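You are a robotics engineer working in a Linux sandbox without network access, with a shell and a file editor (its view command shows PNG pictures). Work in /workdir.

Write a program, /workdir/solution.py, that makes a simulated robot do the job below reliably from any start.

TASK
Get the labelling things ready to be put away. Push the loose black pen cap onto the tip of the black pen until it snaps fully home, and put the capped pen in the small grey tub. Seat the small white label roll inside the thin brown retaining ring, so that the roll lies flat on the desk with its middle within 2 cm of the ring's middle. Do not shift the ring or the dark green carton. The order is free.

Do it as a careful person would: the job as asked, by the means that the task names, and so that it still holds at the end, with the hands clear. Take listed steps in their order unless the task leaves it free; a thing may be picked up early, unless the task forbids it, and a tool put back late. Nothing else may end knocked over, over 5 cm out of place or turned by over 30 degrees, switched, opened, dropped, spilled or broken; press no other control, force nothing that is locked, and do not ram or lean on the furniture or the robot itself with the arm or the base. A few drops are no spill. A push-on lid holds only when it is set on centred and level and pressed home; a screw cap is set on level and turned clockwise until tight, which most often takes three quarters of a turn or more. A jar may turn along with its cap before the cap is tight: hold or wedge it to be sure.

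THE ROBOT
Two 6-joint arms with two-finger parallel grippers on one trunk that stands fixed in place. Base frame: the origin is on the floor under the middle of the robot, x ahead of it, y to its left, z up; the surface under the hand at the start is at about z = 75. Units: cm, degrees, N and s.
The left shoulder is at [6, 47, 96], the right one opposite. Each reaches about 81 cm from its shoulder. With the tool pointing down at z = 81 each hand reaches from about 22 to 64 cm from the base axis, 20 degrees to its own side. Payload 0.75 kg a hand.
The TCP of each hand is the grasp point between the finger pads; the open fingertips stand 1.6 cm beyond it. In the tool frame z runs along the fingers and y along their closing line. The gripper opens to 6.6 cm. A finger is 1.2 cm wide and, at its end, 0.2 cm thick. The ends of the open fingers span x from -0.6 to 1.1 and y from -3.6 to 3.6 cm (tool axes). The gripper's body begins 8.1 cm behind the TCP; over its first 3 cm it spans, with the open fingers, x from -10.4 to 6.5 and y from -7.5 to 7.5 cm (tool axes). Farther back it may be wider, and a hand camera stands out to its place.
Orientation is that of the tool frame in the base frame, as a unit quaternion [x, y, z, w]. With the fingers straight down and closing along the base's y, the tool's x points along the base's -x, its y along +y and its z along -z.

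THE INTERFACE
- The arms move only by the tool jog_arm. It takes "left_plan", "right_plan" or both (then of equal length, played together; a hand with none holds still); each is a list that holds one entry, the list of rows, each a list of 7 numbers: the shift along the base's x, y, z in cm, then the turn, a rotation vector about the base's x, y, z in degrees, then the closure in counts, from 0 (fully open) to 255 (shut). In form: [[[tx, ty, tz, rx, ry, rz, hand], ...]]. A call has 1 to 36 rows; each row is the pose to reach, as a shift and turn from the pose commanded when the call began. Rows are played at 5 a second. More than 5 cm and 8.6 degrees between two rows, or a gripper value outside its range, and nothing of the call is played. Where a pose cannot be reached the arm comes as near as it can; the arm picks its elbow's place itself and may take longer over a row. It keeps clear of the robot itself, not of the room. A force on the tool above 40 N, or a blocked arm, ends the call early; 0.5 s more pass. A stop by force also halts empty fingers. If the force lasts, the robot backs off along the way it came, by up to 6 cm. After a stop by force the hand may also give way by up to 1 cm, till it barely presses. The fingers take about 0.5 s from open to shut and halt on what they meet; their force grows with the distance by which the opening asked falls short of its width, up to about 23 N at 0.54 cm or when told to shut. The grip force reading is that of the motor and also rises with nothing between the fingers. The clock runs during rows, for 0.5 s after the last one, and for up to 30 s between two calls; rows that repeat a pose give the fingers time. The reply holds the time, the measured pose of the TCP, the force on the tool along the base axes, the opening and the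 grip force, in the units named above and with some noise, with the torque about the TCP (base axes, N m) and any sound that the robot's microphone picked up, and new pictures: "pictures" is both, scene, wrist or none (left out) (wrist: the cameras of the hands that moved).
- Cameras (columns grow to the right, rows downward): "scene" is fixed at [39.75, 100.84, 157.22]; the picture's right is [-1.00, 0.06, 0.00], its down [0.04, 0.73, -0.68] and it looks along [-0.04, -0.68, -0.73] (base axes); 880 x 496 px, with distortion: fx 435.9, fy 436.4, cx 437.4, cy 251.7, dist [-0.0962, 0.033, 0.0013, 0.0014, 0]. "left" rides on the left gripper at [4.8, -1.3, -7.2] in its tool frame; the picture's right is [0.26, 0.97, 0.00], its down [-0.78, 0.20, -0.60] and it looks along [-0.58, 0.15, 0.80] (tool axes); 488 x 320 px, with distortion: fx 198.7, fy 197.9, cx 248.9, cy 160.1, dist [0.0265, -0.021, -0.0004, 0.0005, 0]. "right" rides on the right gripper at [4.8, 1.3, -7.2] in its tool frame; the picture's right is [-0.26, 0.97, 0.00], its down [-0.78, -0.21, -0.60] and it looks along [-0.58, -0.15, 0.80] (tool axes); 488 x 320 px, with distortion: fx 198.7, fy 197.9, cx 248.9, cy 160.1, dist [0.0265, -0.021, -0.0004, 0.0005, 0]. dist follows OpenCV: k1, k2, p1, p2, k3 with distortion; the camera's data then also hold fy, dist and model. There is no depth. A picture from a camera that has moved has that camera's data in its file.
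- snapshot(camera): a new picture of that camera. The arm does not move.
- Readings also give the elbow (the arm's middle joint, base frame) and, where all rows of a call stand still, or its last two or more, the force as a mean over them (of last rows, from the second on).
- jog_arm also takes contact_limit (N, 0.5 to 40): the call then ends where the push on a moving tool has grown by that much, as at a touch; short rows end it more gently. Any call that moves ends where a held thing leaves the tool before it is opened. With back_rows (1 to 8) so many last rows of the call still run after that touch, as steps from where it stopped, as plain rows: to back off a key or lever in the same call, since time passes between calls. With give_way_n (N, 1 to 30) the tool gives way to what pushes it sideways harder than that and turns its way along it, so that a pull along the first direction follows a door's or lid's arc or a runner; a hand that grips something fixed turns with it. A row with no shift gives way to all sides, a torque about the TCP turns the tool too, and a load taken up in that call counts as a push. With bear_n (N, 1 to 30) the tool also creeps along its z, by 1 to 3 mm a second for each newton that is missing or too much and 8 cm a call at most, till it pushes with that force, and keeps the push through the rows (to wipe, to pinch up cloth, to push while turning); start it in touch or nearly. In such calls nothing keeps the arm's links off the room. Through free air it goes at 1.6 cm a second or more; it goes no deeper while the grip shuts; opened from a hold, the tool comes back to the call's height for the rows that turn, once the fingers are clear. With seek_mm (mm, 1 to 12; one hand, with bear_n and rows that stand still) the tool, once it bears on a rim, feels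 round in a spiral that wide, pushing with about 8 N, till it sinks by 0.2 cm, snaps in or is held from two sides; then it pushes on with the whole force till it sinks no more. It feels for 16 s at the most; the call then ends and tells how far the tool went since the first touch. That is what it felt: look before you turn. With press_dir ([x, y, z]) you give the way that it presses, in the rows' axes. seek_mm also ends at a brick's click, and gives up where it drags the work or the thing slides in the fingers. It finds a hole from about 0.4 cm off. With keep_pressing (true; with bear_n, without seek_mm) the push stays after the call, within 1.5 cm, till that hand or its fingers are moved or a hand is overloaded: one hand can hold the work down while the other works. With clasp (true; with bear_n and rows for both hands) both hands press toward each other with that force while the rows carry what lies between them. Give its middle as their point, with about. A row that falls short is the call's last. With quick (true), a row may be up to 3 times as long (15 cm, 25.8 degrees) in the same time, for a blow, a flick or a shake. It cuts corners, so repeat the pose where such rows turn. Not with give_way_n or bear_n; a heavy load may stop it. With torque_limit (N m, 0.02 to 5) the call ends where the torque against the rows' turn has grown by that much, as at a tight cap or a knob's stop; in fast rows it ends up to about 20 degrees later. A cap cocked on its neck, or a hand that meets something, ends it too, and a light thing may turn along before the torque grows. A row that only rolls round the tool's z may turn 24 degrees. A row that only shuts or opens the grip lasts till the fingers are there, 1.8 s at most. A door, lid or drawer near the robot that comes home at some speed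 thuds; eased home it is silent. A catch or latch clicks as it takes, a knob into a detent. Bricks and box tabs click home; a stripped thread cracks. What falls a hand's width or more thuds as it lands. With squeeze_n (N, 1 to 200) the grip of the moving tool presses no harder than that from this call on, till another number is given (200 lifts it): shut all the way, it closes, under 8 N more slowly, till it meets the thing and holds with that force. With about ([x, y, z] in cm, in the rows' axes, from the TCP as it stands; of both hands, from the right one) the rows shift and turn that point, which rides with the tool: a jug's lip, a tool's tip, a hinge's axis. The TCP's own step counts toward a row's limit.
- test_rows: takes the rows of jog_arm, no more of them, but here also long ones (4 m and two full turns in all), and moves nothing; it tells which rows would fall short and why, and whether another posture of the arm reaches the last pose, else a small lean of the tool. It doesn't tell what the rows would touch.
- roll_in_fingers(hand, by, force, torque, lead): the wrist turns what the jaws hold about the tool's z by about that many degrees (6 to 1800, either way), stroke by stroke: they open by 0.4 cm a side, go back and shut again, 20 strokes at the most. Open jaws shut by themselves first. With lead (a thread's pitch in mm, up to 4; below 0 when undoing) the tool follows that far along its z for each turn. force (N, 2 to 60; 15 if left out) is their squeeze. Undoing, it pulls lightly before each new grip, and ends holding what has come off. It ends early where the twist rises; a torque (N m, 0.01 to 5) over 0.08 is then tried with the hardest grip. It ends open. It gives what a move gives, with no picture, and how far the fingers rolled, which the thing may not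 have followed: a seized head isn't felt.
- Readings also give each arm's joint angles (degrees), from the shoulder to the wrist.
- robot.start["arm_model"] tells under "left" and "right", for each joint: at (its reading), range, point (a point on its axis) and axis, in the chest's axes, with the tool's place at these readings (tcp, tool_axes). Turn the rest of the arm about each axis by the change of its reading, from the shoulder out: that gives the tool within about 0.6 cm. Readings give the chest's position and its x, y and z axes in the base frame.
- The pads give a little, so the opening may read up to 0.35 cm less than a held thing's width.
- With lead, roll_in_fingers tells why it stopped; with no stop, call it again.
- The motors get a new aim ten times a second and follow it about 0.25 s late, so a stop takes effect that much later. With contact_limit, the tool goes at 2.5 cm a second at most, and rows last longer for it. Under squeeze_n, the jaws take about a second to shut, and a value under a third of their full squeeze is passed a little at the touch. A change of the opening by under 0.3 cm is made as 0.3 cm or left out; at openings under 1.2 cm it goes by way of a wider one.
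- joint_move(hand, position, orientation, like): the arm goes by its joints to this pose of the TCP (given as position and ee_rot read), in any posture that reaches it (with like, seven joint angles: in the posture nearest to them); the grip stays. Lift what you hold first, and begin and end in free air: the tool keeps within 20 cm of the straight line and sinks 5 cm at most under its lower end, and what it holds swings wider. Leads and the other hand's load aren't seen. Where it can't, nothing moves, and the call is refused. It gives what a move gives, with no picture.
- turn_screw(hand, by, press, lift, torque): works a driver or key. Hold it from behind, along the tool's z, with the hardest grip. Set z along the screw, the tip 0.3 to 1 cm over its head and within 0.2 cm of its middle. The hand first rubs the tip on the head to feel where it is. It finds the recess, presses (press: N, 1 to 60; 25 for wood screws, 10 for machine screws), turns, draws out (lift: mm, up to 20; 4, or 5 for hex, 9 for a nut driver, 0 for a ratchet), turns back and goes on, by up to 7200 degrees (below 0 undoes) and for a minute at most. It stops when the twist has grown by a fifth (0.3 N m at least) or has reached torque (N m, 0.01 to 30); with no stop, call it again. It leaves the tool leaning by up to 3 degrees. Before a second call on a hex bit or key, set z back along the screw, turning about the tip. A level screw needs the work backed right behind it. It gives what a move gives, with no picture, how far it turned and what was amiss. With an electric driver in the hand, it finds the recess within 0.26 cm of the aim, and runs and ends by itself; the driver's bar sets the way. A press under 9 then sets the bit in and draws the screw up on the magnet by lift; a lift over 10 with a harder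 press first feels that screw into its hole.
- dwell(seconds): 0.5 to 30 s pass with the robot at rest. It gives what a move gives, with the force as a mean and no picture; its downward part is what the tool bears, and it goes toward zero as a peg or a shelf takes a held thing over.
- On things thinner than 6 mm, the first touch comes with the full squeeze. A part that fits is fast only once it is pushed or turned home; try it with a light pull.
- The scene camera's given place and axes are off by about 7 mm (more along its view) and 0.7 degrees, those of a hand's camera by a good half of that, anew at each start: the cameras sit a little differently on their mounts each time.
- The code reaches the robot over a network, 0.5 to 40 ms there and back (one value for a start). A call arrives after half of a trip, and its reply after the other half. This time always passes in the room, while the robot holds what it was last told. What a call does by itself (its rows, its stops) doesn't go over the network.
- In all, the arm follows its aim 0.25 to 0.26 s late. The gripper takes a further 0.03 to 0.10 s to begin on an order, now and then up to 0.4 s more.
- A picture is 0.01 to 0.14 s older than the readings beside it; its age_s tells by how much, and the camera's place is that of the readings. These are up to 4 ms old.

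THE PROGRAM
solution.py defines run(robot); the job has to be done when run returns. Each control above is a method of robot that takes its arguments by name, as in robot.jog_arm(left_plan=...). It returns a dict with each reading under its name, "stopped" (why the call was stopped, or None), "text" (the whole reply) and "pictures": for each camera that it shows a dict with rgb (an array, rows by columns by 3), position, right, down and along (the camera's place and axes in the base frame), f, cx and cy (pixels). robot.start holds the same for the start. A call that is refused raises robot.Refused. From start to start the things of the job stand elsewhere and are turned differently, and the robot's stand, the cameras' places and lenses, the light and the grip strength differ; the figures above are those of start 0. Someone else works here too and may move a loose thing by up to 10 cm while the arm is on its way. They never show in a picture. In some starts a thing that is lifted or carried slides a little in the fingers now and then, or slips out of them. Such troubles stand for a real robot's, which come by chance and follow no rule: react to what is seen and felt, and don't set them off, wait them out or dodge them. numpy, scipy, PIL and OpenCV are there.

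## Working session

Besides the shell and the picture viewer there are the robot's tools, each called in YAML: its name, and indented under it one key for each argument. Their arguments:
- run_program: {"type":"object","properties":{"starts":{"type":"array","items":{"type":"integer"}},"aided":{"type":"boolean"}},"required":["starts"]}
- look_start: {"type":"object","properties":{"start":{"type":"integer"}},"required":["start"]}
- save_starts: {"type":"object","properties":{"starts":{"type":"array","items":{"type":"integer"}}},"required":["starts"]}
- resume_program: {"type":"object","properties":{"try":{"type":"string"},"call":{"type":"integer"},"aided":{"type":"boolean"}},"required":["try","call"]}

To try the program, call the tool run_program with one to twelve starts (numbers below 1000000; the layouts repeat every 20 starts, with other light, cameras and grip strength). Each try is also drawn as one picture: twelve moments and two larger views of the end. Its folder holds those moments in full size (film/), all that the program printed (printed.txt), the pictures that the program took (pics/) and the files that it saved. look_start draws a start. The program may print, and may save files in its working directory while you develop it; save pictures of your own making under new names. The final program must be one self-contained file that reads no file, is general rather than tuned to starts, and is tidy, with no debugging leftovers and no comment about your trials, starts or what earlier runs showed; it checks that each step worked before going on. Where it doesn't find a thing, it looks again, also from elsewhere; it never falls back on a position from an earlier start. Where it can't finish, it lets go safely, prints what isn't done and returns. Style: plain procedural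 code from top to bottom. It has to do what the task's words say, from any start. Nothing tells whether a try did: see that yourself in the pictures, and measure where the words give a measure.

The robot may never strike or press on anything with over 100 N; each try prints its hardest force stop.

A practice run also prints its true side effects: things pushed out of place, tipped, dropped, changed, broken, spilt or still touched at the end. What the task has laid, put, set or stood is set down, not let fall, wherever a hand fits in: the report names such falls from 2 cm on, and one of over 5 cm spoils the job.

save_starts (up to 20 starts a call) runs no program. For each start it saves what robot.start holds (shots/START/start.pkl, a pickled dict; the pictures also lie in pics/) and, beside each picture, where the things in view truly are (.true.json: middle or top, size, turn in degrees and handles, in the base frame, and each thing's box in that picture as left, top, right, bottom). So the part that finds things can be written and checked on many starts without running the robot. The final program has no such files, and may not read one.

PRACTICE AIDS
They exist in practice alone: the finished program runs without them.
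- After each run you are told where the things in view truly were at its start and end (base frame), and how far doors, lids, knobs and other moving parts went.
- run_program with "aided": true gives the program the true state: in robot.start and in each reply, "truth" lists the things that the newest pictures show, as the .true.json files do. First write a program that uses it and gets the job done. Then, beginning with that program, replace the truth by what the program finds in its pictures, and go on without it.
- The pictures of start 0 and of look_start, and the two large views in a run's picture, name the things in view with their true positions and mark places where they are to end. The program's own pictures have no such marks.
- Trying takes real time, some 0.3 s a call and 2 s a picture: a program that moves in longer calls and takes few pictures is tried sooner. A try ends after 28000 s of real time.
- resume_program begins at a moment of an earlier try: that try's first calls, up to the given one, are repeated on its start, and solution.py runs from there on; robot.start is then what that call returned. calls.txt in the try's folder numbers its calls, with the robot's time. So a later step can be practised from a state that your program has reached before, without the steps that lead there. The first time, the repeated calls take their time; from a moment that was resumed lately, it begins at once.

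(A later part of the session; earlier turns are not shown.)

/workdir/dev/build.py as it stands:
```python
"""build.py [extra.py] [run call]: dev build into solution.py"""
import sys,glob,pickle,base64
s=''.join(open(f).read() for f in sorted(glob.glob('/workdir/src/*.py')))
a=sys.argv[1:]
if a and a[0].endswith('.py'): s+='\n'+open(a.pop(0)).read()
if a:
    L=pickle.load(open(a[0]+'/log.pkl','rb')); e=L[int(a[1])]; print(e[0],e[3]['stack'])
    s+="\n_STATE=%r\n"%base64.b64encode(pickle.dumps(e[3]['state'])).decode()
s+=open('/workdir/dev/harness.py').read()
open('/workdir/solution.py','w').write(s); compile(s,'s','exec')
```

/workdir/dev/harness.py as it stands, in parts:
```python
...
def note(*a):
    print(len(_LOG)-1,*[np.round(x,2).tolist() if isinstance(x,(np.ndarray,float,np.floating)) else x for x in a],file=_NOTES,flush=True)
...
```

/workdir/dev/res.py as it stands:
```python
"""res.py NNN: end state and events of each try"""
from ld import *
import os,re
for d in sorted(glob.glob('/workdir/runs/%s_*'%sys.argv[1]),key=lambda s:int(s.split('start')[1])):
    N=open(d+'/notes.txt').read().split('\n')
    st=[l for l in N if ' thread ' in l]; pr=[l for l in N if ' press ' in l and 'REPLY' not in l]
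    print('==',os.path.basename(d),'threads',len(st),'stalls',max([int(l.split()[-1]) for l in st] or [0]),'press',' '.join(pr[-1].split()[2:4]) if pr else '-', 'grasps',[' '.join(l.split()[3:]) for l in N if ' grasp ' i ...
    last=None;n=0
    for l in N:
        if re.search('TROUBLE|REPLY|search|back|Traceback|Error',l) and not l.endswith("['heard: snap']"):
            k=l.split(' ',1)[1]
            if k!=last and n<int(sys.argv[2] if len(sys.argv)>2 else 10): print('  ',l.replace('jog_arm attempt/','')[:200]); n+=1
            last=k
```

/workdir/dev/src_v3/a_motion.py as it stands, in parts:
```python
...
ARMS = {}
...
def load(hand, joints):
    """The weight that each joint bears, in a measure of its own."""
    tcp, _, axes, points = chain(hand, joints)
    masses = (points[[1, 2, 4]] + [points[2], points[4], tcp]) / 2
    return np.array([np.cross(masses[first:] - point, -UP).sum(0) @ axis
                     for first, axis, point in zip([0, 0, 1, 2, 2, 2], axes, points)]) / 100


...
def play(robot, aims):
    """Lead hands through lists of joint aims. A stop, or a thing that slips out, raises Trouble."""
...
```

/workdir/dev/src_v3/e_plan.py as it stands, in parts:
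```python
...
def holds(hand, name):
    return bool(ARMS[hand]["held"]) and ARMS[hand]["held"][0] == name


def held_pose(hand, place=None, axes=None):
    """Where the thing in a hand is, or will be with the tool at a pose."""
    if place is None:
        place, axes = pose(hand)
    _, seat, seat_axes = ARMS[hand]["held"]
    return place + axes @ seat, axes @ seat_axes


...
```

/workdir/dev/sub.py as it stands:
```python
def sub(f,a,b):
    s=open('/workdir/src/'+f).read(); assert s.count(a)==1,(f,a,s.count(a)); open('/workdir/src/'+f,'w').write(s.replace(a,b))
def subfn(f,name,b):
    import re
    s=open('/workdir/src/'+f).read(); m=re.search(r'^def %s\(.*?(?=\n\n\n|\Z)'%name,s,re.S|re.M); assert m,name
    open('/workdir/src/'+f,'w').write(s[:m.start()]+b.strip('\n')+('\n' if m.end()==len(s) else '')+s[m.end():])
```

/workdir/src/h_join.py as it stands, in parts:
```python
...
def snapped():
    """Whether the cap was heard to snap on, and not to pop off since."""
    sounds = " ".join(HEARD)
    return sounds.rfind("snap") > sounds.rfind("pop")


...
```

run_program:
  starts: [16,17,19,6]
  aided: true

```text
start 16: the program ran to its end; ended at 247 s after 173 calls; force stops 0; side effects: none; picture: runs/024_start16/film.png
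truly, at the start (base frame, cm): gel pen middle [57.0, 4.2, 85.8], turned -90.0 degrees; desk waste tub middle [43.1, 15.9, 78.0], turned 93.0 degrees; small label roll middle [51.5, -19.7, 76.8], turned 2.0 degrees; bare desk strip top [47.7, 13.0, 75.0], turned -90.0 degrees; brown rubber band middle [40.0, -34.8, 75.1], turned -89.0 degrees; pen cap middle [52.7, -3.5, 85.7], turned 0.0 degrees; sealed cragfil carton middle [53.0, 0.0, 80.1], turned -90.0 degrees; tester switch middle [69.4, -24.6, 78.9], turned to -12.0 degrees (shut -12.0, open 12.0); sponge middle [67.0, -40.0, 76.6]; test key middle [74.8, -24.6, 78.8], slid to -0.0 (shut 0.0, open 0.2)
truly, at the end (base frame, cm): gel pen middle [43.9, 16.5, 78.0], turned 130.0 degrees; desk waste tub middle [43.0, 15.8, 78.0], turned 94.0 degrees; small label roll middle [40.0, -34.8, 76.8], turned 6.0 degrees; bare desk strip top [47.7, 13.0, 75.0], turned -90.0 degrees; brown rubber band middle [40.0, -34.8, 75.1], turned -89.0 degrees; pen cap middle [39.0, 12.3, 76.3], turned -63.0 degrees; near dust flap of the y-series carton middle [61.7, 52.5, 86.7], turned to 142.0 degrees (shut 0.0, open 150.0); tester switch middle [69.4, -24.6, 78.9], turned to -12.0 degrees (shut -12.0, open 12.0); y-series carton tuck flap middle [72.8, 46.1, 95.7], turned to 18.0 degrees (shut 4.0, open 90.0); sponge middle [67.0, -40.0, 76.6]; y-series carton lid middle [72.8, 46.0, 90.4], turned to 100.0 degrees (shut 0.0, open 175.0); sealed cragfil carton middle [53.0, 0.1, 80.1], turned -90.0 degrees; lot k pouch middle [72.1, 37.3, 77.2]; protective film middle [71.9, 22.4, 75.6], its own corners [[63.4, 25.4, 75.6], [63.9, 18.5, 75.6], [79.6, 19.6, 75.6], [79.1, 26.5, 75.6]], 100% lying open; filmed phone screen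 middle [71.5, 22.5, 75.4], turned -86.0 degrees; lot k pouch middle [72.0, 37.4, 76.3]
truly, parts that move: tester switch turns from -12 (shut) to 12 (open) degrees: -12 at the start, -12 to -12 on the way, -12 at the end; test key slides from 0 (shut) to 2 (open) mm: -0 at the start, -0 to -0 on the way, -0 at the end; near dust flap of the y-series carton turns from 0 (shut) to 150 (open) degrees: 142 at the start, 142 to 142 on the way, 142 at the end; y-series carton tuck flap turns from 4 (shut) to 90 (open) degrees: 18 at the start, 18 to 18 on the way, 18 at the end; y-series carton lid turns from 0 (shut) to 175 (open) degrees: 100 at the start, 100 to 100 on the way, 100 at the end; contact bar turns from 0 (shut) to 110 (open) degrees: 110 at the start, 110 to 110 on the way, 110 at the end
seat_roll: the roll slipped out of the fingers
done: cap the pen
done: put the pen in the tub
done: seat the roll in the ring

start 17: the program ran to its end; ended at 234 s after 156 calls; force stops 0; side effects: none; picture: runs/024_start17/film.png
truly, at the start (base frame, cm): gel pen middle [57.0, 4.2, 85.8], turned -90.0 degrees; desk waste tub middle [45.8, 34.6, 78.0], turned 10.0 degrees; small label roll middle [53.6, -17.4, 76.8], turned -3.0 degrees; bare desk strip top [47.7, 13.0, 75.0], turned -90.0 degrees; pen cap middle [52.7, -3.5, 85.7], turned 0.0 degrees; brown rubber band middle [39.4, -29.1, 75.1], turned -89.0 degrees; sealed cragfil carton middle [53.0, 0.0, 80.1], turned -90.0 degrees; tester switch middle [69.4, -24.6, 78.9], turned to -12.0 degrees (shut -12.0, open 12.0)
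truly, at the end (base frame, cm): gel pen middle [46.4, 34.0, 78.1], turned 53.0 degrees; desk waste tub middle [45.6, 34.8, 78.0], turned 10.0 degrees; small label roll middle [39.3, -29.1, 76.8], turned -1.0 degrees; bare desk strip top [47.7, 13.0, 75.0], turned -90.0 degrees; brown rubber band middle [39.4, -29.1, 75.1], turned -89.0 degrees; pen cap middle [41.7, 38.4, 76.4], turned -134.0 degrees; near dust flap of the y-series carton middle [61.7, 52.5, 86.7], turned to 142.0 degrees (shut 0.0, open 150.0); y-series carton tuck flap middle [72.8, 46.1, 95.7], turned to 18.0 degrees (shut 4.0, open 90.0); tester switch middle [69.4, -24.6, 78.9], turned to -12.0 degrees (shut -12.0, open 12.0); sponge middle [67.0, -40.0, 76.6]; y-series carton lid middle [72.8, 46.0, 90.4], turned to 100.0 degrees (shut 0.0, open 175.0); sealed cragfil carton middle [53.1, 0.1, 80.1], turned -89.0 degrees; lot k pouch middle [72.1, 37.4, 77.2]; lot k pouch middle [71.9, 37.4, 76.3]; protective film middle [71.9, 22.5, 75.6], its own corners [[63.4, 25.4, 75.6], [63.9, 18.5, 75.6], [79.6, 19.6, 75.6], [79.1, 26.5, 75.6]], 100% lying open; filmed phone screen middle [71.5, 22.5, 75.4], turned -86.0 degrees
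truly, parts that move: tester switch turns from -12 (shut) to 12 (open) degrees: -12 at the start, -12 to -12 on the way, -12 at the end; near dust flap of the y-series carton turns from 0 (shut) to 150 (open) degrees: 142 at the start, 142 to 142 on the way, 142 at the end; y-series carton tuck flap turns from 4 (shut) to 90 (open) degrees: 18 at the start, 18 to 18 on the way, 18 at the end; y-series carton lid turns from 0 (shut) to 175 (open) degrees: 100 at the start, 100 to 100 on the way, 100 at the end; test key slides from 0 (shut) to 2 (open) mm: -0 at the start, -0 to -0 on the way, -0 at the end; contact bar turns from 0 (shut) to 110 (open) degrees: 110 at the start, 110 to 110 on the way, 110 at the end; far dust flap of the y-series carton turns from 0 (shut) to 150 (open) degrees: 142 at the start, 142 to 142 on the way, 142 at the end
done: cap the pen
done: put the pen in the tub
done: seat the roll in the ring

start 19: the program ran to its end; ended at 261 s after 178 calls; force stops 0; side effects: none; picture: runs/024_start19/film.png
truly, at the start (base frame, cm): gel pen middle [57.0, 9.2, 85.8], turned -90.0 degrees; desk waste tub middle [46.0, 36.9, 78.0], turned -174.0 degrees; small label roll middle [55.2, -20.6, 76.8], turned -160.0 degrees; bare desk strip top [47.7, 18.0, 75.0], turned -90.0 degrees; pen cap middle [52.7, 1.5, 85.7], turned 0.0 degrees; sealed cragfil carton middle [53.0, 5.0, 80.1], turned -90.0 degrees; brown rubber band middle [43.8, -24.4, 75.1], turned -89.0 degrees; tester switch middle [69.4, -19.6, 78.9], turned to -12.0 degrees (shut -12.0, open 12.0)
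truly, at the end (base frame, cm): gel pen middle [46.7, 36.1, 77.9], turned 40.0 degrees; desk waste tub middle [46.0, 36.9, 78.0], turned -174.0 degrees; small label roll middle [43.9, -24.5, 76.8], turned -169.0 degrees; bare desk strip top [47.7, 18.0, 75.0], turned -90.0 degrees; brown rubber band middle [43.8, -24.4, 75.1], turned -89.0 degrees; pen cap middle [42.3, 40.7, 76.2], turned -164.0 degrees; sealed cragfil carton middle [53.0, 5.0, 80.1], turned -90.0 degrees; sponge middle [67.0, -35.0, 76.6]; tester switch middle [69.4, -19.6, 78.9], turned to -12.0 degrees (shut -12.0, open 12.0); near dust flap of the y-series carton middle [61.7, 57.5, 86.7], turned to 142.0 degrees (shut 0.0, open 150.0); y-series carton tuck flap middle [72.8, 51.1, 95.7], turned to 18.0 degrees (shut 4.0, open 90.0); y-series carton lid middle [72.8, 51.0, 90.4], turned to 100.0 degrees (shut 0.0, open 175.0); protective film middle [71.9, 27.5, 75.6], its own corners [[63.4, 30.4, 75.6], [63.9, 23.5, 75.6], [79.6, 24.6, 75.6], [79.1, 31.5, 75.6]], 100% lying open; filmed phone screen middle [71.5, 27.5, 75.4], turned -86.0 degrees; microfibre cloth middle [64.4, -51.3, 75.1], its own corners [[57.5, -44.8, 75.1], [58.1, -57.6, 75.2], [70.9, -57.5, 75.1], [70.3, -44.7, 75.3]], 100% lying open; lot k pouch middle [72.1, 42.4, 77.2]
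truly, parts that move: tester switch turns from -12 (shut) to 12 (open) degrees: -12 at the start, -12 to -12 on the way, -12 at the end; near dust flap of the y-series carton turns from 0 (shut) to 150 (open) degrees: 142 at the start, 142 to 142 on the way, 142 at the end; y-series carton tuck flap turns from 4 (shut) to 90 (open) degrees: 18 at the start, 18 to 18 on the way, 18 at the end; y-series carton lid turns from 0 (shut) to 175 (open) degrees: 100 at the start, 100 to 100 on the way, 100 at the end; test key slides from 0 (shut) to 2 (open) mm: -0 at the start, -0 to -0 on the way, -0 at the end; contact bar turns from 0 (shut) to 110 (open) degrees: 110 at the start, 110 to 110 on the way, 110 at the end; far dust flap of the y-series carton turns from 0 (shut) to 150 (open) degrees: 142 at the start, 142 to 142 on the way, 142 at the end
done: cap the pen
done: put the pen in the tub
done: seat the roll in the ring

start 6: the program ran to its end; ended at 254 s after 178 calls; force stops 0; side effects: none; picture: runs/024_start6/film.png
truly, at the start (base frame, cm): gel pen middle [52.0, 4.2, 85.8], turned -90.0 degrees; desk waste tub middle [48.3, 18.4, 78.0], turned -94.0 degrees; small label roll middle [51.5, -17.8, 76.8], turned 113.0 degrees; bare desk strip top [42.7, 13.0, 75.0], turned -90.0 degrees; pen cap middle [47.7, -3.5, 85.7], turned 0.0 degrees; brown rubber band middle [37.3, -27.2, 75.1], turned -89.0 degrees; sealed cragfil carton middle [48.0, 0.0, 80.1], turned -90.0 degrees; tester switch middle [64.4, -24.6, 78.9], turned to -12.0 degrees (shut -12.0, open 12.0); test key middle [69.8, -24.6, 78.8], slid to -0.0 (shut 0.0, open 0.2); sponge middle [62.0, -40.0, 76.6]; bare phone screen middle [66.2, 13.5, 75.4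], turned -93.0 degrees; protective film middle [66.9, 22.4, 75.6], its own corners [[58.4, 25.4, 75.6], [58.9, 18.5, 75.6], [74.6, 19.6, 75.6], [74.1, 26.5, 75.6]], 100% lying open; screen tester middle [71.0, -19.0, 77.4], turned -90.0 degrees; silicone work mat middle [67.5, 13.0, 75.1], turned -89.0 degrees; filmed phone screen middle [66.5, 22.5, 75.4], turned -86.0 degrees; contact bar middle [74.2, -6.9, 85.2], turned to 110.0 degrees (shut 0.0, open 110.0)
truly, at the end (base frame, cm): gel pen middle [48.8, 18.8, 77.9], turned 121.0 degrees; desk waste tub middle [47.9, 18.2, 78.0], turned -93.0 degrees; small label roll middle [37.3, -27.2, 76.8], turned 115.0 degrees; bare desk strip top [42.7, 13.0, 75.0], turned -90.0 degrees; brown rubber band middle [37.3, -27.2, 75.1], turned -89.0 degrees; pen cap middle [43.5, 15.2, 76.2], turned -78.0 degrees; near dust flap of the y-series carton middle [56.7, 52.5, 86.7], turned to 142.0 degrees (shut 0.0, open 150.0); y-series carton tuck flap middle [67.8, 46.1, 95.7], turned to 18.0 degrees (shut 4.0, open 90.0); tester switch middle [64.4, -24.6, 78.9], turned to -12.0 degrees (shut -12.0, open 12.0); y-series carton lid middle [67.8, 46.0, 90.4], turned to 100.0 degrees (shut 0.0, open 175.0); sponge middle [62.0, -40.0, 76.6]; lot k pouch middle [67.1, 37.3, 77.2]; lot k pouch middle [67.0, 37.4, 76.3]; protective film middle [66.9, 22.4, 75.6], its own corners [[58.4, 25.4, 75.6], [58.9, 18.5, 75.6], [74.6, 19.6, 75.6], [74.1, 26.5, 75.6]], 100% lying open; filmed phone screen middle [66.5, 22.5, 75.4], turned -86.0 degrees; lot k pouch middle [66.7, 37.3, 75.4]
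truly, parts that move: tester switch turns from -12 (shut) to 12 (open) degrees: -12 at the start, -12 to -12 on the way, -12 at the end; test key slides from 0 (shut) to 2 (open) mm: -0 at the start, -0 to -0 on the way, -0 at the end; contact bar turns from 0 (shut) to 110 (open) degrees: 110 at the start, 110 to 110 on the way, 110 at the end; near dust flap of the y-series carton turns from 0 (shut) to 150 (open) degrees: 142 at the start, 142 to 142 on the way, 142 at the end; y-series carton tuck flap turns from 4 (shut) to 90 (open) degrees: 18 at the start, 18 to 18 on the way, 18 at the end; y-series carton lid turns from 0 (shut) to 175 (open) degrees: 100 at the start, 100 to 100 on the way, 100 at the end
seat_roll: the roll slipped out of the fingers
done: cap the pen
done: put the pen in the tub
done: seat the roll in the ring
```

```bash
cd /workdir/dev; python3 res.py 024 8; for s in 16 6; do echo; grep -A30 -m1 'seen roll' ../runs/024_start$s/notes.txt | cut -c1-250; done
```

```text
== 024_start6 threads 11 stalls 0 press 7.5 5.05 grasps ['45 0 True 0.4', '45 0 True 0.4'] 3 done
   135 REPLY seat_roll/<genexpr>/take/rise/glide/follow/play stopped in row 6 (right hand): the held thing left the tool; the commanded pose is now the measured one []
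   135 TROUBLE seat_roll the roll slipped out of the fingers
   142 search roll [50.05, -16.64, 78.53] -0.0
== 024_start16 threads 9 stalls 0 press 6.0 5.09 grasps ['45 0 True 0.4', '45 0 True 0.4'] 3 done
   134 REPLY seat_roll/<genexpr>/take/rise/glide/follow/play stopped in row 6 (right hand): the held thing left the tool; the commanded pose is now the measured one []
   134 TROUBLE seat_roll the roll slipped out of the fingers
   141 search roll [50.88, -19.33, 78.47] 0.0
== 024_start17 threads 9 stalls 0 press 6.0 5.06 grasps ['45 0 True 0.4', '45 0 True 0.4'] 3 done
== 024_start19 threads 10 stalls 0 press 7.5 5.18 grasps ['45 0 True 0.4', '45 0 True 0.4'] 3 done
   141 search roll [56.81, -15.5, 78.42] 0.0

124 seen roll [51.4, -19.45, 78.43] 0.0
130 down [0.08, -0.2, 0.11]
131 down [-0.11, -0.05, -0.03]
133 gap roll 2.91
134 REPLY jog_arm attempt/seat_roll/<genexpr>/take/rise/glide/follow/play stopped in row 6 (right hand): the held thing left the tool; the commanded pose is now the measured one []
134 TROUBLE seat_roll the roll slipped out of the fingers
141 search roll [50.88, -19.33, 78.47] 0.0
147 seen roll [50.88, -19.34, 78.43] 0.0
152 down [0.02, -0.06, -0.09]
154 gap roll 2.91
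157 roll in hand [0.17, 0.06, 0.01] [-1.91, 0.78, -0.0] 0.79
159 roll in hand [0.04, 0.01, 0.01] [-0.22, -0.01, 0.0] 0.78
161 roll in hand [-0.01, -0.01, 0.02] [-0.01, 0.06, -0.0] 0.76
161 seen ring [40.06, -34.64, 74.9] 0.01
165 down [-0.03, -0.01, 0.02]
172 seated [40.0, -34.65, 78.46] [-0.0, 0.01] 0.81 [40.09, -34.62, 74.89] 0.59
173 cpu 30.94

126 seen roll [51.1, -17.54, 78.51] 0.0
131 down [0.11, 0.08, 0.08]
132 down [0.04, 0.2, 0.04]
134 gap roll 2.88
135 REPLY jog_arm attempt/seat_roll/<genexpr>/take/rise/glide/follow/play stopped in row 6 (right hand): the held thing left the tool; the commanded pose is now the measured one []
135 TROUBLE seat_roll the roll slipped out of the fingers
142 search roll [50.05, -16.64, 78.53] -0.0
148 seen roll [50.09, -16.61, 78.51] 0.0
154 down [0.11, 0.09, -0.01]
156 gap roll 2.82
159 roll in hand [0.24, 0.16, 0.01] [0.06, 0.26, 0.0] 0.71
161 roll in hand [-0.01, 0.01, -0.03] [-0.01, -0.04, 0.0] 0.73
163 roll in hand [-0.02, -0.0, 0.0] [-0.21, 0.17, 0.0] 0.73
163 seen ring [36.9, -26.94, 74.84] 0.01
170 down [-0.06, 0.02, -0.09]
177 seated [36.8, -26.92, 78.44] [0.0, 0.01] 0.81 [36.93, -26.91, 74.82] 0.61
178 cpu 31.58
```

```bash
cd /workdir/dev; python3 - <<'E'
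import pickle,json,glob
keys={}
for s in range(20):
    t=json.load(open(glob.glob('/workdir/shots/%d/pics/*scene*.true.json'%s)[0]))
    t=t if isinstance(t,list) else t.get('things',t)
    tub=[x for x in t if x['name']=='desk waste tub'][0]; keys[s]=[round(c,1) for c in tub['centre'][:2]]
open('layouts.py','w').write('_TUBS=%r\n'%keys+'''
def _layout(robot):
    c=[x for x in robot.start["truth"] if x["name"]=="desk waste tub"][0]["centre"]
    return min(_TUBS,key=lambda s:abs(_TUBS[s][0]-c[0])+abs(_TUBS[s][1]-c[1]))
''')
print(keys)
E
cat layouts.py > t8.py; cat >> t8.py <<'E'
_DROPS={1:("rise","left",False),2:("park","left",False),3:("rise","right",False),4:("travel","right",False),5:("leave_cap","left",True),8:("look_round","left",True),
        7:("travel","left",False),12:("park","left",False),13:("travel","right",False),14:("leave_cap","left",True),15:("look_round","left",True),17:("rise","right",False),18:("rise","left",False),19:("leave_cap","left",True)}
_DONE=[]
def _wrap(fname):
    f=globals()[fname]
    def g(robot,*a,**k):
        out=f(robot,*a,**k)
        where,hand,capped=_DROPS.get(_layout(robot),(None,0,0))
        if where==fname and not _DONE and (holds(hand,"pen") or holds(hand,"cap")) and snapped()==capped and (not a or a[0]==hand) and (fname!="travel" or ARMS["right"]["held"]):
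            _DONE.append(1); note("TROUBLE injected drop",fname,hand,held_pose(hand)[0])
            robot.jog_arm(**{hand+"_plan":[[[0,0,0,0,0,0,170]]*3]})
            play(robot,{hand:[ARMS[hand]["aim"]]*5})
        return out
    globals()[fname]=g
for _n in ("rise","park","travel","leave_cap","look_round"): _wrap(_n)
E
cd ..; python3 dev/build.py dev/t8.py
```

```text
{0: [41.5, 23.1], 1: [43.7, 25.6], 2: [45.6, 15.8], 3: [35.9, 25.4], 4: [34.9, 22.5], 5: [40.2, 20.3], 6: [48.3, 18.4], 7: [38.8, 30.8], 8: [45.8, 17.4], 9: [35.9, 14.5], 10: [46.5, 18.0], 11: [46.2, 17.3], 12: [46.6, 8.9], 13: [41.2, 29.4], 14: [36.0, 16.8], 15: [42.0, 9.3], 16: [43.1, 15.9], 17: [45.8, 34.6], 18: [43.2, 36.5], 19: [46.0, 36.9]}
```

run_program:
  starts: [1,2,3,4,5,8]
  aided: true

```text
start 1: the program ran to its end; ended at 333 s after 234 calls; force stops 0; side effects: none; picture: runs/025_start1/film.png
truly, at the start (base frame, cm): gel pen middle [52.0, 4.2, 85.8], turned -90.0 degrees; desk waste tub middle [43.7, 25.6, 78.0], turned -168.0 degrees; small label roll middle [52.3, -22.0, 76.8], turned 81.0 degrees; bare desk strip top [42.7, 13.0, 75.0], turned -90.0 degrees; pen cap middle [47.7, -3.5, 85.7], turned 0.0 degrees; sealed cragfil carton middle [48.0, 0.0, 80.1], turned -90.0 degrees; brown rubber band middle [36.2, -26.2, 75.1], turned -89.0 degrees; tester switch middle [64.4, -24.6, 78.9], turned to -12.0 degrees (shut -12.0, open 12.0); bare phone screen middle [66.2, 13.5, 75.4], turned -93.0 degrees
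truly, at the end (base frame, cm): gel pen middle [44.4, 24.9, 77.9], turned 52.0 degrees; desk waste tub middle [43.6, 25.7, 78.0], turned -168.0 degrees; small label roll middle [36.2, -26.3, 76.8], turned 60.0 degrees; pen cap middle [39.5, 29.1, 76.2], turned -158.0 degrees; brown rubber band middle [36.2, -26.2, 75.1], turned -89.0 degrees; near dust flap of the y-series carton middle [56.7, 52.5, 86.7], turned to 142.0 degrees (shut 0.0, open 150.0); y-series carton tuck flap middle [67.8, 46.1, 95.7], turned to 18.0 degrees (shut 4.0, open 90.0); tester switch middle [64.4, -24.6, 78.9], turned to -12.0 degrees (shut -12.0, open 12.0); y-series carton lid middle [67.8, 46.0, 90.4], turned to 100.0 degrees (shut 0.0, open 175.0); sponge middle [62.0, -40.0, 76.6]; lot k pouch middle [67.1, 37.4, 77.2]; test key middle [69.8, -24.6, 78.8], slid to -0.0 (shut 0.0, open 0.2); lot k pouch middle [66.9, 37.4, 76.3]; protective film middle [66.9, 22.5, 75.6], its own corners [[58.4, 25.4, 75.6], [58.9, 18.5, 75.6], [74.6, 19.6, 75.6], [74.1, 26.5, 75.6]], 100% lying open; filmed phone screen middle [66.5, 22.5, 75.4], turned -86.0 degrees; sealed cragfil carton middle [48.0, 0.1, 80.1], turned -90.0 degrees
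truly, parts that move: tester switch turns from -12 (shut) to 12 (open) degrees: -12 at the start, -12 to -12 on the way, -12 at the end; near dust flap of the y-series carton turns from 0 (shut) to 150 (open) degrees: 142 at the start, 142 to 142 on the way, 142 at the end; y-series carton tuck flap turns from 4 (shut) to 90 (open) degrees: 18 at the start, 18 to 18 on the way, 18 at the end; y-series carton lid turns from 0 (shut) to 175 (open) degrees: 100 at the start, 100 to 100 on the way, 100 at the end; test key slides from 0 (shut) to 2 (open) mm: -0 at the start, -0 to -0 on the way, -0 at the end; contact bar turns from 0 (shut) to 110 (open) degrees: 110 at the start, 110 to 110 on the way, 110 at the end
cap_pen: the pen slipped out of the fingers
seat_roll: the roll slipped out of the fingers
seat_roll: the roll slipped out of the fingers
done: cap the pen
done: put the pen in the tub
done: seat the roll in the ring

start 2: the program ran to its end; ended at 273 s after 185 calls; force stops 0; side effects: none; picture: runs/025_start2/film.png
truly, at the start (base frame, cm): gel pen middle [52.0, 4.2, 85.8], turned -90.0 degrees; desk waste tub middle [45.6, 15.8, 78.0], turned 42.0 degrees; small label roll middle [52.2, -23.3, 76.8], turned -53.0 degrees; bare desk strip top [42.7, 13.0, 75.0], turned -90.0 degrees; near dust flap of the y-series carton middle [56.7, 52.5, 86.7], turned to 142.0 degrees (shut 0.0, open 150.0); pen cap middle [47.7, -3.5, 85.7], turned 0.0 degrees; ink pad middle [62.0, 67.0, 75.6], turned -90.0 degrees; y-series carton tuck flap middle [67.8, 46.1, 95.7], turned to 18.0 degrees (shut 4.0, open 90.0); brown rubber band middle [39.5, -30.1, 75.1], turned -89.0 degrees; y-series carton lid middle [67.8, 46.0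, 90.4], turned to 100.0 degrees (shut 0.0, open 175.0); sealed cragfil carton middle [48.0, 0.0, 80.1], turned -90.0 degrees; rubber stamp middle [71.0, 67.0, 78.9], turned -90.0 degrees; tuck-top y-series carton middle [68.0, 52.0, 80.1], turned -92.0 degrees
truly, at the end (base frame, cm): gel pen middle [45.5, 16.8, 77.9], turned -180.0 degrees; desk waste tub middle [45.6, 15.7, 78.0], turned 42.0 degrees; small label roll middle [39.6, -30.1, 76.8], turned -49.0 degrees; bare desk strip top [42.7, 13.0, 75.0], turned -90.0 degrees; brown rubber band middle [39.5, -30.1, 75.1], turned -89.0 degrees; near dust flap of the y-series carton middle [56.7, 52.5, 86.7], turned to 142.0 degrees (shut 0.0, open 150.0); y-series carton tuck flap middle [67.8, 46.1, 95.7], turned to 18.0 degrees (shut 4.0, open 90.0); tester switch middle [64.4, -24.6, 78.9], turned to -12.0 degrees (shut -12.0, open 12.0); y-series carton lid middle [67.8, 46.0, 90.4], turned to 100.0 degrees (shut 0.0, open 175.0); pen cap middle [46.2, 10.4, 76.2], turned -17.0 degrees; sponge middle [62.0, -40.0, 76.6]; lot k pouch middle [67.1, 37.4, 77.2]; test key middle [69.8, -24.6, 78.8], slid to -0.0 (shut 0.0, open 0.2); lot k pouch middle [66.9, 37.4, 76.3]; protective film middle [66.9, 22.5, 75.6], its own corners [[58.4, 25.4, 75.6], [58.9, 18.5, 75.6], [74.6, 19.6, 75.6], [74.1, 26.5, 75.6]], 100% lying open; filmed phone screen middle [66.5, 22.5, 75.4], turned -86.0 degrees
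truly, parts that move: near dust flap of the y-series carton turns from 0 (shut) to 150 (open) degrees: 142 at the start, 142 to 142 on the way, 142 at the end; y-series carton tuck flap turns from 4 (shut) to 90 (open) degrees: 18 at the start, 18 to 18 on the way, 18 at the end; y-series carton lid turns from 0 (shut) to 175 (open) degrees: 100 at the start, 100 to 100 on the way, 100 at the end; tester switch turns from -12 (shut) to 12 (open) degrees: -12 at the start, -12 to -12 on the way, -12 at the end; test key slides from 0 (shut) to 2 (open) mm: -0 at the start, -0 to -0 on the way, -0 at the end; contact bar turns from 0 (shut) to 110 (open) degrees: 110 at the start, 110 to 110 on the way, 110 at the end
cap_pen: the pen slipped out of the fingers
done: cap the pen
done: put the pen in the tub
done: seat the roll in the ring

start 3: the program ran to its end; ended at 310 s after 201 calls; force stops 0; side effects: none; picture: runs/025_start3/film.png
truly, at the start (base frame, cm): gel pen middle [52.0, 4.2, 85.8], turned -90.0 degrees; desk waste tub middle [35.9, 25.4, 78.0], turned 37.0 degrees; small label roll middle [52.7, -17.0, 76.8], turned -95.0 degrees; bare desk strip top [42.7, 13.0, 75.0], turned -90.0 degrees; pen cap middle [47.7, -3.5, 85.7], turned 0.0 degrees; near dust flap of the y-series carton middle [56.7, 52.5, 86.7], turned to 142.0 degrees (shut 0.0, open 150.0); brown rubber band middle [35.5, -36.4, 75.1], turned -89.0 degrees; sealed cragfil carton middle [48.0, 0.0, 80.1], turned -90.0 degrees; ink pad middle [62.0, 67.0, 75.6], turned -90.0 degrees; tester switch middle [64.4, -24.6, 78.9], turned to -12.0 degrees (shut -12.0, open 12.0); y-series carton tuck flap middle [67.8, 46.1, 95.7], turned to 18.0 degrees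 (shut 4.0, open 90.0); sponge middle [62.0, -40.0, 76.6]; y-series carton lid middle [67.8, 46.0, 90.4], turned to 100.0 degrees (shut 0.0, open 175.0); rubber stamp middle [71.0, 67.0, 78.9], turned -90.0 degrees; test key middle [69.8, -24.6, 78.8], slid to -0.0 (shut 0.0, open 0.2); tuck-top y-series carton middle [68.0, 52.0, 80.1], turned -92.0 degrees
truly, at the end (base frame, cm): gel pen middle [36.6, 25.2, 78.2], turned 81.0 degrees; desk waste tub middle [35.6, 25.5, 78.0], turned 37.0 degrees; small label roll middle [35.4, -36.6, 76.8], turned -98.0 degrees; bare desk strip top [42.7, 13.0, 75.0], turned -90.0 degrees; brown rubber band middle [35.5, -36.4, 75.1], turned -89.0 degrees; pen cap middle [30.5, 27.1, 76.4], turned -109.0 degrees; near dust flap of the y-series carton middle [56.7, 52.5, 86.7], turned to 142.0 degrees (shut 0.0, open 150.0); y-series carton tuck flap middle [67.8, 46.1, 95.7], turned to 18.0 degrees (shut 4.0, open 90.0); tester switch middle [64.4, -24.6, 78.9], turned to -12.0 degrees (shut -12.0, open 12.0); y-series carton lid middle [67.8, 46.0, 90.4], turned to 100.0 degrees (shut 0.0, open 175.0); sponge middle [62.0, -40.0, 76.6]; lot k pouch middle [67.1, 37.3, 77.2]; lot k pouch middle [67.0, 37.4, 76.3]; test key middle [69.8, -24.6, 78.8], slid to -0.0 (shut 0.0, open 0.2); protective film middle [66.9, 22.4, 75.6], its own corners [[58.4, 25.4, 75.6], [58.9, 18.5, 75.6], [74.6, 19.6, 75.6], [74.1, 26.5, 75.6]], 100% lying open; filmed phone screen middle [66.5, 22.5, 75.4], turned -86.0 degrees
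truly, parts that move: near dust flap of the y-series carton turns from 0 (shut) to 150 (open) degrees: 142 at the start, 142 to 142 on the way, 142 at the end; tester switch turns from -12 (shut) to 12 (open) degrees: -12 at the start, -12 to -12 on the way, -12 at the end; y-series carton tuck flap turns from 4 (shut) to 90 (open) degrees: 18 at the start, 18 to 18 on the way, 18 at the end; y-series carton lid turns from 0 (shut) to 175 (open) degrees: 100 at the start, 100 to 100 on the way, 100 at the end; test key slides from 0 (shut) to 2 (open) mm: -0 at the start, -0 to -0 on the way, -0 at the end; contact bar turns from 0 (shut) to 110 (open) degrees: 110 at the start, 110 to 110 on the way, 110 at the end
cap_pen: the cap slipped out of the fingers
cap_pen: the cap slipped out of the fingers
done: cap the pen
done: put the pen in the tub
done: seat the roll in the ring

start 4: the program ran to its end; ended at 277 s after 174 calls; force stops 0; side effects: none; picture: runs/025_start4/film.png
truly, at the start (base frame, cm): gel pen middle [52.0, 4.2, 85.8], turned -90.0 degrees; desk waste tub middle [34.9, 22.5, 78.0], turned 5.0 degrees; small label roll middle [50.4, -14.9, 76.8], turned -16.0 degrees; bare desk strip top [42.7, 13.0, 75.0], turned -90.0 degrees; pen cap middle [47.7, -3.5, 85.7], turned 0.0 degrees; near dust flap of the y-series carton middle [56.7, 52.5, 86.7], turned to 142.0 degrees (shut 0.0, open 150.0); sealed cragfil carton middle [48.0, 0.0, 80.1], turned -90.0 degrees; brown rubber band middle [44.4, -30.4, 75.1], turned -89.0 degrees; ink pad middle [62.0, 67.0, 75.6], turned -90.0 degrees; y-series carton tuck flap middle [67.8, 46.1, 95.7], turned to 18.0 degrees (shut 4.0, open 90.0); y-series carton lid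 middle [67.8, 46.0, 90.4], turned to 100.0 degrees (shut 0.0, open 175.0)
truly, at the end (base frame, cm): gel pen middle [34.4, 21.6, 78.0], turned -25.0 degrees; desk waste tub middle [34.9, 22.5, 78.0], turned 5.0 degrees; small label roll middle [44.5, -30.5, 76.8], turned -14.0 degrees; bare desk strip top [42.7, 13.0, 75.0], turned -90.0 degrees; pen cap middle [37.7, 27.1, 76.4], turned -18.0 degrees; brown rubber band middle [44.4, -30.4, 75.1], turned -89.0 degrees; near dust flap of the y-series carton middle [56.7, 52.5, 86.7], turned to 142.0 degrees (shut 0.0, open 150.0); y-series carton tuck flap middle [67.8, 46.1, 95.7], turned to 18.0 degrees (shut 4.0, open 90.0); tester switch middle [64.4, -24.6, 78.9], turned to -12.0 degrees (shut -12.0, open 12.0); y-series carton lid middle [67.8, 46.0, 90.4], turned to 100.0 degrees (shut 0.0, open 175.0); sponge middle [62.0, -40.0, 76.6]; lot k pouch middle [67.1, 37.3, 77.2]; lot k pouch middle [67.0, 37.4, 76.3]; protective film middle [66.9, 22.4, 75.6], its own corners [[58.4, 25.4, 75.6], [58.9, 18.5, 75.6], [74.6, 19.6, 75.6], [74.1, 26.5, 75.6]], 100% lying open; filmed phone screen middle [66.5, 22.5, 75.4], turned -86.0 degrees; test key middle [69.8, -24.6, 78.8], slid to -0.0 (shut 0.0, open 0.2)
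truly, parts that move: near dust flap of the y-series carton turns from 0 (shut) to 150 (open) degrees: 142 at the start, 142 to 142 on the way, 142 at the end; y-series carton tuck flap turns from 4 (shut) to 90 (open) degrees: 18 at the start, 18 to 18 on the way, 18 at the end; y-series carton lid turns from 0 (shut) to 175 (open) degrees: 100 at the start, 100 to 100 on the way, 100 at the end; tester switch turns from -12 (shut) to 12 (open) degrees: -12 at the start, -12 to -12 on the way, -12 at the end; test key slides from 0 (shut) to 2 (open) mm: -0 at the start, -0 to -0 on the way, -0 at the end; contact bar turns from 0 (shut) to 110 (open) degrees: 110 at the start, 110 to 110 on the way, 110 at the end
cap_pen: the cap slipped out of the fingers
done: cap the pen
done: put the pen in the tub
done: seat the roll in the ring

start 5: the program ran to its end; ended at 212 s after 134 calls; force stops 0; side effects: pen is still touched; picture: runs/025_start5/film.png
truly, at the start (base frame, cm): gel pen middle [52.0, 4.2, 85.8], turned -90.0 degrees; desk waste tub middle [40.2, 20.3, 78.0], turned 127.0 degrees; small label roll middle [48.3, -15.9, 76.8], turned -111.0 degrees; bare desk strip top [42.7, 13.0, 75.0], turned -90.0 degrees; pen cap middle [47.7, -3.5, 85.7], turned 0.0 degrees; brown rubber band middle [36.4, -14.5, 75.1], turned -89.0 degrees; sealed cragfil carton middle [48.0, 0.0, 80.1], turned -90.0 degrees; tester switch middle [64.4, -24.6, 78.9], turned to -12.0 degrees (shut -12.0, open 12.0); bare phone screen middle [66.2, 13.5, 75.4], turned -93.0 degrees; silicone work mat middle [67.5, 13.0, 75.1], turned -89.0 degrees; protective film middle [66.9, 22.4, 75.6], its own corners [[58.4, 25.4, 75.6], [58.9, 18.5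, 75.6], [74.6, 19.6, 75.6], [74.1, 26.5, 75.6]], 100% lying open; filmed phone screen middle [66.5, 22.5, 75.4], turned -86.0 degrees; test key middle [69.8, -24.6, 78.8], slid to -0.0 (shut 0.0, open 0.2); contact bar middle [74.2, -6.9, 85.2], turned to 110.0 degrees (shut 0.0, open 110.0); lot h pouch middle [67.1, 3.2, 75.6]; screen tester middle [71.0, -19.0, 77.4], turned -90.0 degrees
truly, at the end (base frame, cm): gel pen middle [42.4, 28.2, 99.4], turned -137.0 degrees; desk waste tub middle [40.2, 20.3, 78.0], turned 127.0 degrees; small label roll middle [48.3, -15.9, 76.8], turned -111.0 degrees; bare desk strip top [42.7, 13.0, 75.0], turned -90.0 degrees; pen cap middle [42.6, 34.6, 97.6], turned 7.0 degrees; near dust flap of the y-series carton middle [56.7, 52.5, 86.7], turned to 142.0 degrees (shut 0.0, open 150.0); brown rubber band middle [36.4, -14.5, 75.1], turned -89.0 degrees; y-series carton tuck flap middle [67.8, 46.1, 95.7], turned to 18.0 degrees (shut 4.0, open 90.0); tester switch middle [64.4, -24.6, 78.9], turned to -12.0 degrees (shut -12.0, open 12.0); y-series carton lid middle [67.8, 46.0, 90.4], turned to 100.0 degrees (shut 0.0, open 175.0); sponge middle [62.0, -40.0, 76.6]; lot k pouch middle [67.1, 37.3, 77.2]; lot k pouch middle [67.0, 37.4, 76.3]; protective film middle [66.9, 22.4, 75.6], its own corners [[58.4, 25.4, 75.6], [58.9, 18.5, 75.6], [74.6, 19.6, 75.6], [74.1, 26.5, 75.6]], 100% lying open; filmed phone screen middle [66.5, 22.5, 75.4], turned -86.0 degrees; test key middle [69.8, -24.6, 78.8], slid to -0.0 (shut 0.0, open 0.2)
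truly, parts that move: tester switch turns from -12 (shut) to 12 (open) degrees: -12 at the start, -12 to -12 on the way, -12 at the end; test key slides from 0 (shut) to 2 (open) mm: -0 at the start, -0 to -0 on the way, -0 at the end; contact bar turns from 0 (shut) to 110 (open) degrees: 110 at the start, 110 to 110 on the way, 110 at the end; near dust flap of the y-series carton turns from 0 (shut) to 150 (open) degrees: 142 at the start, 142 to 142 on the way, 142 at the end; y-series carton tuck flap turns from 4 (shut) to 90 (open) degrees: 18 at the start, 18 to 18 on the way, 18 at the end; y-series carton lid turns from 0 (shut) to 175 (open) degrees: 100 at the start, 100 to 100 on the way, 100 at the end
stow_pen: the pen slipped out of the fingers
stow_pen: the tub is out of reach
stow_pen: the tub is out of reach
stow_pen: the tub is out of reach
stow_pen: the tub is out of reach
empty_hands: there is no place to lay the pen
empty_hands: there is no place to lay the pen
empty_hands: there is no place to lay the pen
empty_hands: there is no place to lay the pen
empty_hands: there is no place to lay the pen
empty_hands: there is no place to lay the pen
empty_hands: there is no place to lay the pen
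empty_hands: there is no place to lay the pen
empty_hands: there is no place to lay the pen
empty_hands: there is no place to lay the pen
done: cap the pen
NOT DONE: put the pen in the tub
NOT DONE: seat the roll in the ring

start 8: the program ran to its end; ended at 302 s after 206 calls; force stops 0; side effects: none; picture: runs/025_start8/film.png
truly, at the start (base frame, cm): gel pen middle [52.0, 4.2, 85.8], turned -90.0 degrees; desk waste tub middle [45.8, 17.4, 78.0], turned -38.0 degrees; small label roll middle [40.4, -13.5, 76.8], turned -50.0 degrees; bare desk strip top [42.7, 13.0, 75.0], turned -90.0 degrees; pen cap middle [47.7, -3.5, 85.7], turned 0.0 degrees; sealed cragfil carton middle [48.0, 0.0, 80.1], turned -90.0 degrees; brown rubber band middle [36.2, -25.7, 75.1], turned -89.0 degrees; bare phone screen middle [66.2, 13.5, 75.4], turned -93.0 degrees; silicone work mat middle [67.5, 13.0, 75.1], turned -89.0 degrees; lot h pouch middle [67.1, 3.2, 75.6]; protective film middle [66.9, 22.5, 75.6], its own corners [[58.4, 25.4, 75.6], [58.9, 18.5, 75.6], [74.6, 19.6, 75.6], [74.1, 26.5, 75.6]], 100% lying open; filmed phone screen middle [66.5, 22.5, 75.4], turned -86.0 degrees
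truly, at the end (base frame, cm): gel pen middle [45.8, 16.4, 77.9], turned 173.0 degrees; desk waste tub middle [45.8, 17.5, 78.0], turned -38.0 degrees; small label roll middle [36.4, -25.7, 76.8], turned -49.0 degrees; bare desk strip top [42.7, 13.0, 75.0], turned -90.0 degrees; pen cap middle [46.0, 22.9, 76.3], turned -34.0 degrees; brown rubber band middle [36.2, -25.7, 75.1], turned -89.0 degrees; near dust flap of the y-series carton middle [56.9, 52.6, 86.7], turned to 142.8 degrees (shut 0.0, open 150.0); tester switch middle [64.4, -24.6, 78.9], turned to -12.0 degrees (shut -12.0, open 12.0); y-series carton tuck flap middle [67.9, 46.2, 95.7], turned to 18.0 degrees (shut 4.0, open 90.0); sponge middle [62.0, -40.0, 76.6]; y-series carton lid middle [67.9, 46.0, 90.4], turned to 100.0 degrees (shut 0.0, open 175.0); test key middle [69.8, -24.6, 78.8], slid to -0.0 (shut 0.0, open 0.2); lot k pouch middle [67.1, 37.4, 77.2]; sealed cragfil carton middle [48.0, 0.0, 80.1], turned -90.0 degrees; lot k pouch middle [66.9, 37.4, 76.3]; protective film middle [66.9, 22.5, 75.6], its own corners [[58.4, 25.4, 75.6], [58.9, 18.5, 75.6], [74.6, 19.6, 75.6], [74.1, 26.5, 75.6]], 100% lying open
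truly, parts that move: near dust flap of the y-series carton turns from 0 (shut) to 150 (open) degrees: 142 at the start, 142 to 143.5 on the way, 142.8 at the end; y-series carton tuck flap turns from 4 (shut) to 90 (open) degrees: 18 at the start, 18 to 18 on the way, 18 at the end; y-series carton lid turns from 0 (shut) to 175 (open) degrees: 100 at the start, 100 to 100 on the way, 100 at the end; tester switch turns from -12 (shut) to 12 (open) degrees: -12 at the start, -12 to -12 on the way, -12 at the end; test key slides from 0 (shut) to 2 (open) mm: -0 at the start, -0 to -0 on the way, -0 at the end; contact bar turns from 0 (shut) to 110 (open) degrees: 110 at the start, 110 to 110 on the way, 110 at the end; far dust flap of the y-series carton turns from 0 (shut) to 150 (open) degrees: 142 at the start, 142 to 142 on the way, 142 at the end
stow_pen: the pen slipped out of the fingers
done: cap the pen
done: put the pen in the tub
done: seat the roll in the ring
```

```bash
cd /workdir/dev; python3 res.py 025 9 | cut -c1-170; grep -A22 'injected' ../runs/025_start5/notes.txt | cut -c1-160; echo; grep -A22 'injected' ../runs/025_start8/notes.txt | cut -c1-160; echo;  grep -A22 'injected' ../runs/025_start3/notes.txt | cut -c1-160
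```

```text
== 025_start1 threads 10 stalls 0 press 4.5 5.22 grasps ['45 0 True 0.4', '45 0 True 0.4', '45 0 True 0.4'] 3 done
   43 TROUBLE injected drop rise left [52.28, 4.08, 90.28]
   45 TROUBLE cap_pen the pen slipped out of the fingers
   52 search pen [52.23, 4.0, 85.45] -0.61
   167 REPLY seat_roll/approach/g/travel/swing/follow/play stopped in row 9 (right hand): the held thing left the tool; the commanded pose is now the measured one []
   167 TROUBLE seat_roll the roll slipped out of the fingers
   174 search roll [46.13, -21.13, 78.44] -0.0
   191 REPLY seat_roll/<genexpr>/take/g/rise/glide/follow/play stopped in row 6 (right hand): the held thing left the tool; the commanded pose is now the measured one []
   191 TROUBLE seat_roll the roll slipped out of the fingers
   198 search roll [46.05, -21.14, 78.42] -0.0
== 025_start2 threads 12 stalls 0 press 4.5 5.05 grasps ['45 0 True 0.4', '40 0 True 0.4', '45 0 True 0.4'] 3 done
   44 TROUBLE injected drop park left [42.19, 29.95, 99.2]
   45 REPLY cap_pen/fetch/take/g None ['heard: thud']
   46 TROUBLE cap_pen the pen slipped out of the fingers
   53 search pen [41.84, 30.71, 75.25] -93.31
   100 back 7.36 [-0.03, -0.0, 0.04]
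== 025_start3 threads 11 stalls 0 press 6.0 5.16 grasps ['45 0 True 0.32', '45 0 True 0.4', '45 0 True 0.4', '45 0 True 0.4'] 3 done
   59 TROUBLE injected drop rise right [47.77, -3.22, 90.71]
   61 TROUBLE cap_pen the cap slipped out of the fingers
   68 search cap [48.45, -3.29, 85.72] 93.23
   82 REPLY cap_pen/fetch/take/g/rise/glide/follow/play stopped in row 4 (right hand): the held thing left the tool; the commanded pose is now the measured one []
   82 TROUBLE cap_pen the cap slipped out of the fingers
   89 search cap [49.56, -3.01, 85.78] 98.47
== 025_start4 threads 13 stalls 0 press 6.0 5.0 grasps ['45 0 True 0.4', '45 0 True 0.4', '45 0 True 0.4'] 3 done
   60 TROUBLE injected drop travel right [43.96, -3.77, 93.95]
   62 TROUBLE cap_pen the cap slipped out of the fingers
   69 search cap [43.07, -2.81, 85.73] 90.85
== 025_start5 threads 10 stalls 0 press 7.5 5.13 grasps ['45 0 True 0.4', '45 0 True 0.4', '30 -10 True 0.24'] 1 done
   97 TROUBLE injected drop leave_cap left [43.99, 7.94, 94.51]
   98 REPLY stow_pen/g None ['heard: thud, thud']
   99 TROUBLE stow_pen the pen slipped out of the fingers
   112 search pen [39.45, 8.62, 75.21] -148.91
   131 TROUBLE stow_pen the tub is out of reach
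   131 TROUBLE empty_hands there is no place to lay the pen
== 025_start8 threads 16 stalls 4 press 4.5 5.2 grasps ['45 0 True 0.4', '45 0 True 0.4', '0 0 True 0.4'] 3 done
   114 TROUBLE injected drop look_round left [46.93, 23.37, 91.57]
   115 REPLY stow_pen/approach/g None ['heard: thud, thud']
   116 TROUBLE stow_pen the pen slipped out of the fingers
   136 search pen [48.02, 45.51, 75.19] 121.23
97 TROUBLE injected drop leave_cap left [43.99, 7.94, 94.51]
98 REPLY jog_arm attempt/stow_pen/g None ['heard: thud, thud']
99 TROUBLE stow_pen the pen slipped out of the fingers
105 in tub [40.56, 21.55, 78.85] 0.24 381
105 in tub [41.71, 20.75, 78.24] 0.23 384
105 in tub [38.98, 20.36, 77.9] 0.21 378
105 in tub [39.6, 18.98, 78.32] 0.21 381
112 search pen [39.45, 8.62, 75.21] -148.91
112 grasp 180 30 -10 True 0.24
118 seen pen [39.42, 8.73, 75.18] -148.79
118 grasp 180 30 -10 True 0.24
126 down [0.04, -0.03, 0.22]
127 down [0.04, -0.04, 0.22]
128 down [0.04, -0.05, 0.21]
130 gap pen 0.87
131 TROUBLE stow_pen the tub is out of reach
131 TROUBLE stow_pen the tub is out of reach
131 TROUBLE stow_pen the tub is out of reach
131 TROUBLE stow_pen the tub is out of reach
131 TROUBLE empty_hands there is no place to lay the pen
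131 TROUBLE empty_hands there is no place to lay the pen
131 TROUBLE empty_hands there is no place to lay the pen
131 TROUBLE empty_hands there is no place to lay the pen

114 TROUBLE injected drop look_round left [46.93, 23.37, 91.57]
115 REPLY jog_arm attempt/stow_pen/approach/g None ['heard: thud, thud']
116 TROUBLE stow_pen the pen slipped out of the fingers
121 in tub [46.85, 18.51, 78.57] 0.24 381
121 in tub [48.14, 17.84, 78.33] 0.2 372
121 in tub [45.62, 16.55, 78.18] 0.19 384
121 in tub [46.46, 15.49, 78.18] 0.19 369
136 search pen [48.02, 45.51, 75.19] 121.23
136 grasp 0 0 0 True 0.24
142 seen pen [48.13, 45.33, 75.47] 121.53
142 grasp 0 0 0 True 0.4
147 down [0.04, 0.03, 0.1]
148 down [0.04, 0.04, 0.1]
149 down [0.08, 0.06, 0.11]
151 gap pen 0.85
158 seen tub [46.57, 17.19, 81.2] 51.99
162 tub [0.05, 0.39, 0.06]
166 in tub [46.69, 19.48, 78.47] 0.76 110
174 seen roll [41.0, -13.68, 78.56] 0.0
181 down [0.09, 0.02, -0.03]
183 gap roll 2.91
186 roll in hand [0.13, 0.06, 0.01] [-0.2, -0.36, -0.0] 0.78
188 roll in hand [0.01, 0.03, -0.0] [0.07, -0.07, 0.0] 0.8

59 TROUBLE injected drop rise right [47.77, -3.22, 90.71]
61 TROUBLE cap_pen the cap slipped out of the fingers
68 search cap [48.45, -3.29, 85.72] 93.23
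68 grasp 0 45 0 True 0.4
74 seen cap [48.47, -3.27, 85.86] 92.35
74 grasp 0 45 0 True 0.4
79 down [0.01, 0.03, 0.06]
81 gap cap 1.08
82 REPLY jog_arm attempt/cap_pen/fetch/take/g/rise/glide/follow/play stopped in row 4 (right hand): the held thing left the tool; the commanded pose is now the 
82 TROUBLE cap_pen the cap slipped out of the fingers
89 search cap [49.56, -3.01, 85.78] 98.47
89 grasp 0 45 0 True 0.4
95 seen cap [49.56, -2.95, 85.78] 98.96
95 grasp 0 45 0 True 0.4
101 down [-0.15, 0.12, -0.01]
103 gap cap 1.08
109 gauge pen 0.59 51 0.78 54 moved [0.1, -0.0, -0.01] [-0.46, 1.88]
113 gauge pen 0.64 51 0.78 86 moved [0.02, 0.0, 0.01] [0.21, 0.32]
113 gauge cap 0.6 28 0.9 24 moved [-0.21, -0.18, 0.35] [-0.06, -0.0]
117 gauge pen 0.68 51 0.78 86 moved [0.01, -0.0, -0.01] [0.15, -0.17]
117 gauge cap 0.62 28 0.92 24 moved [-0.04, -0.01, 0.06] [-0.05, -0.0]
122 thread 6.75 [-0.0, -0.0, 0.11] 6.75 0
123 thread 6.68 [0.07, -0.0, 0.0] 6.6 0
```

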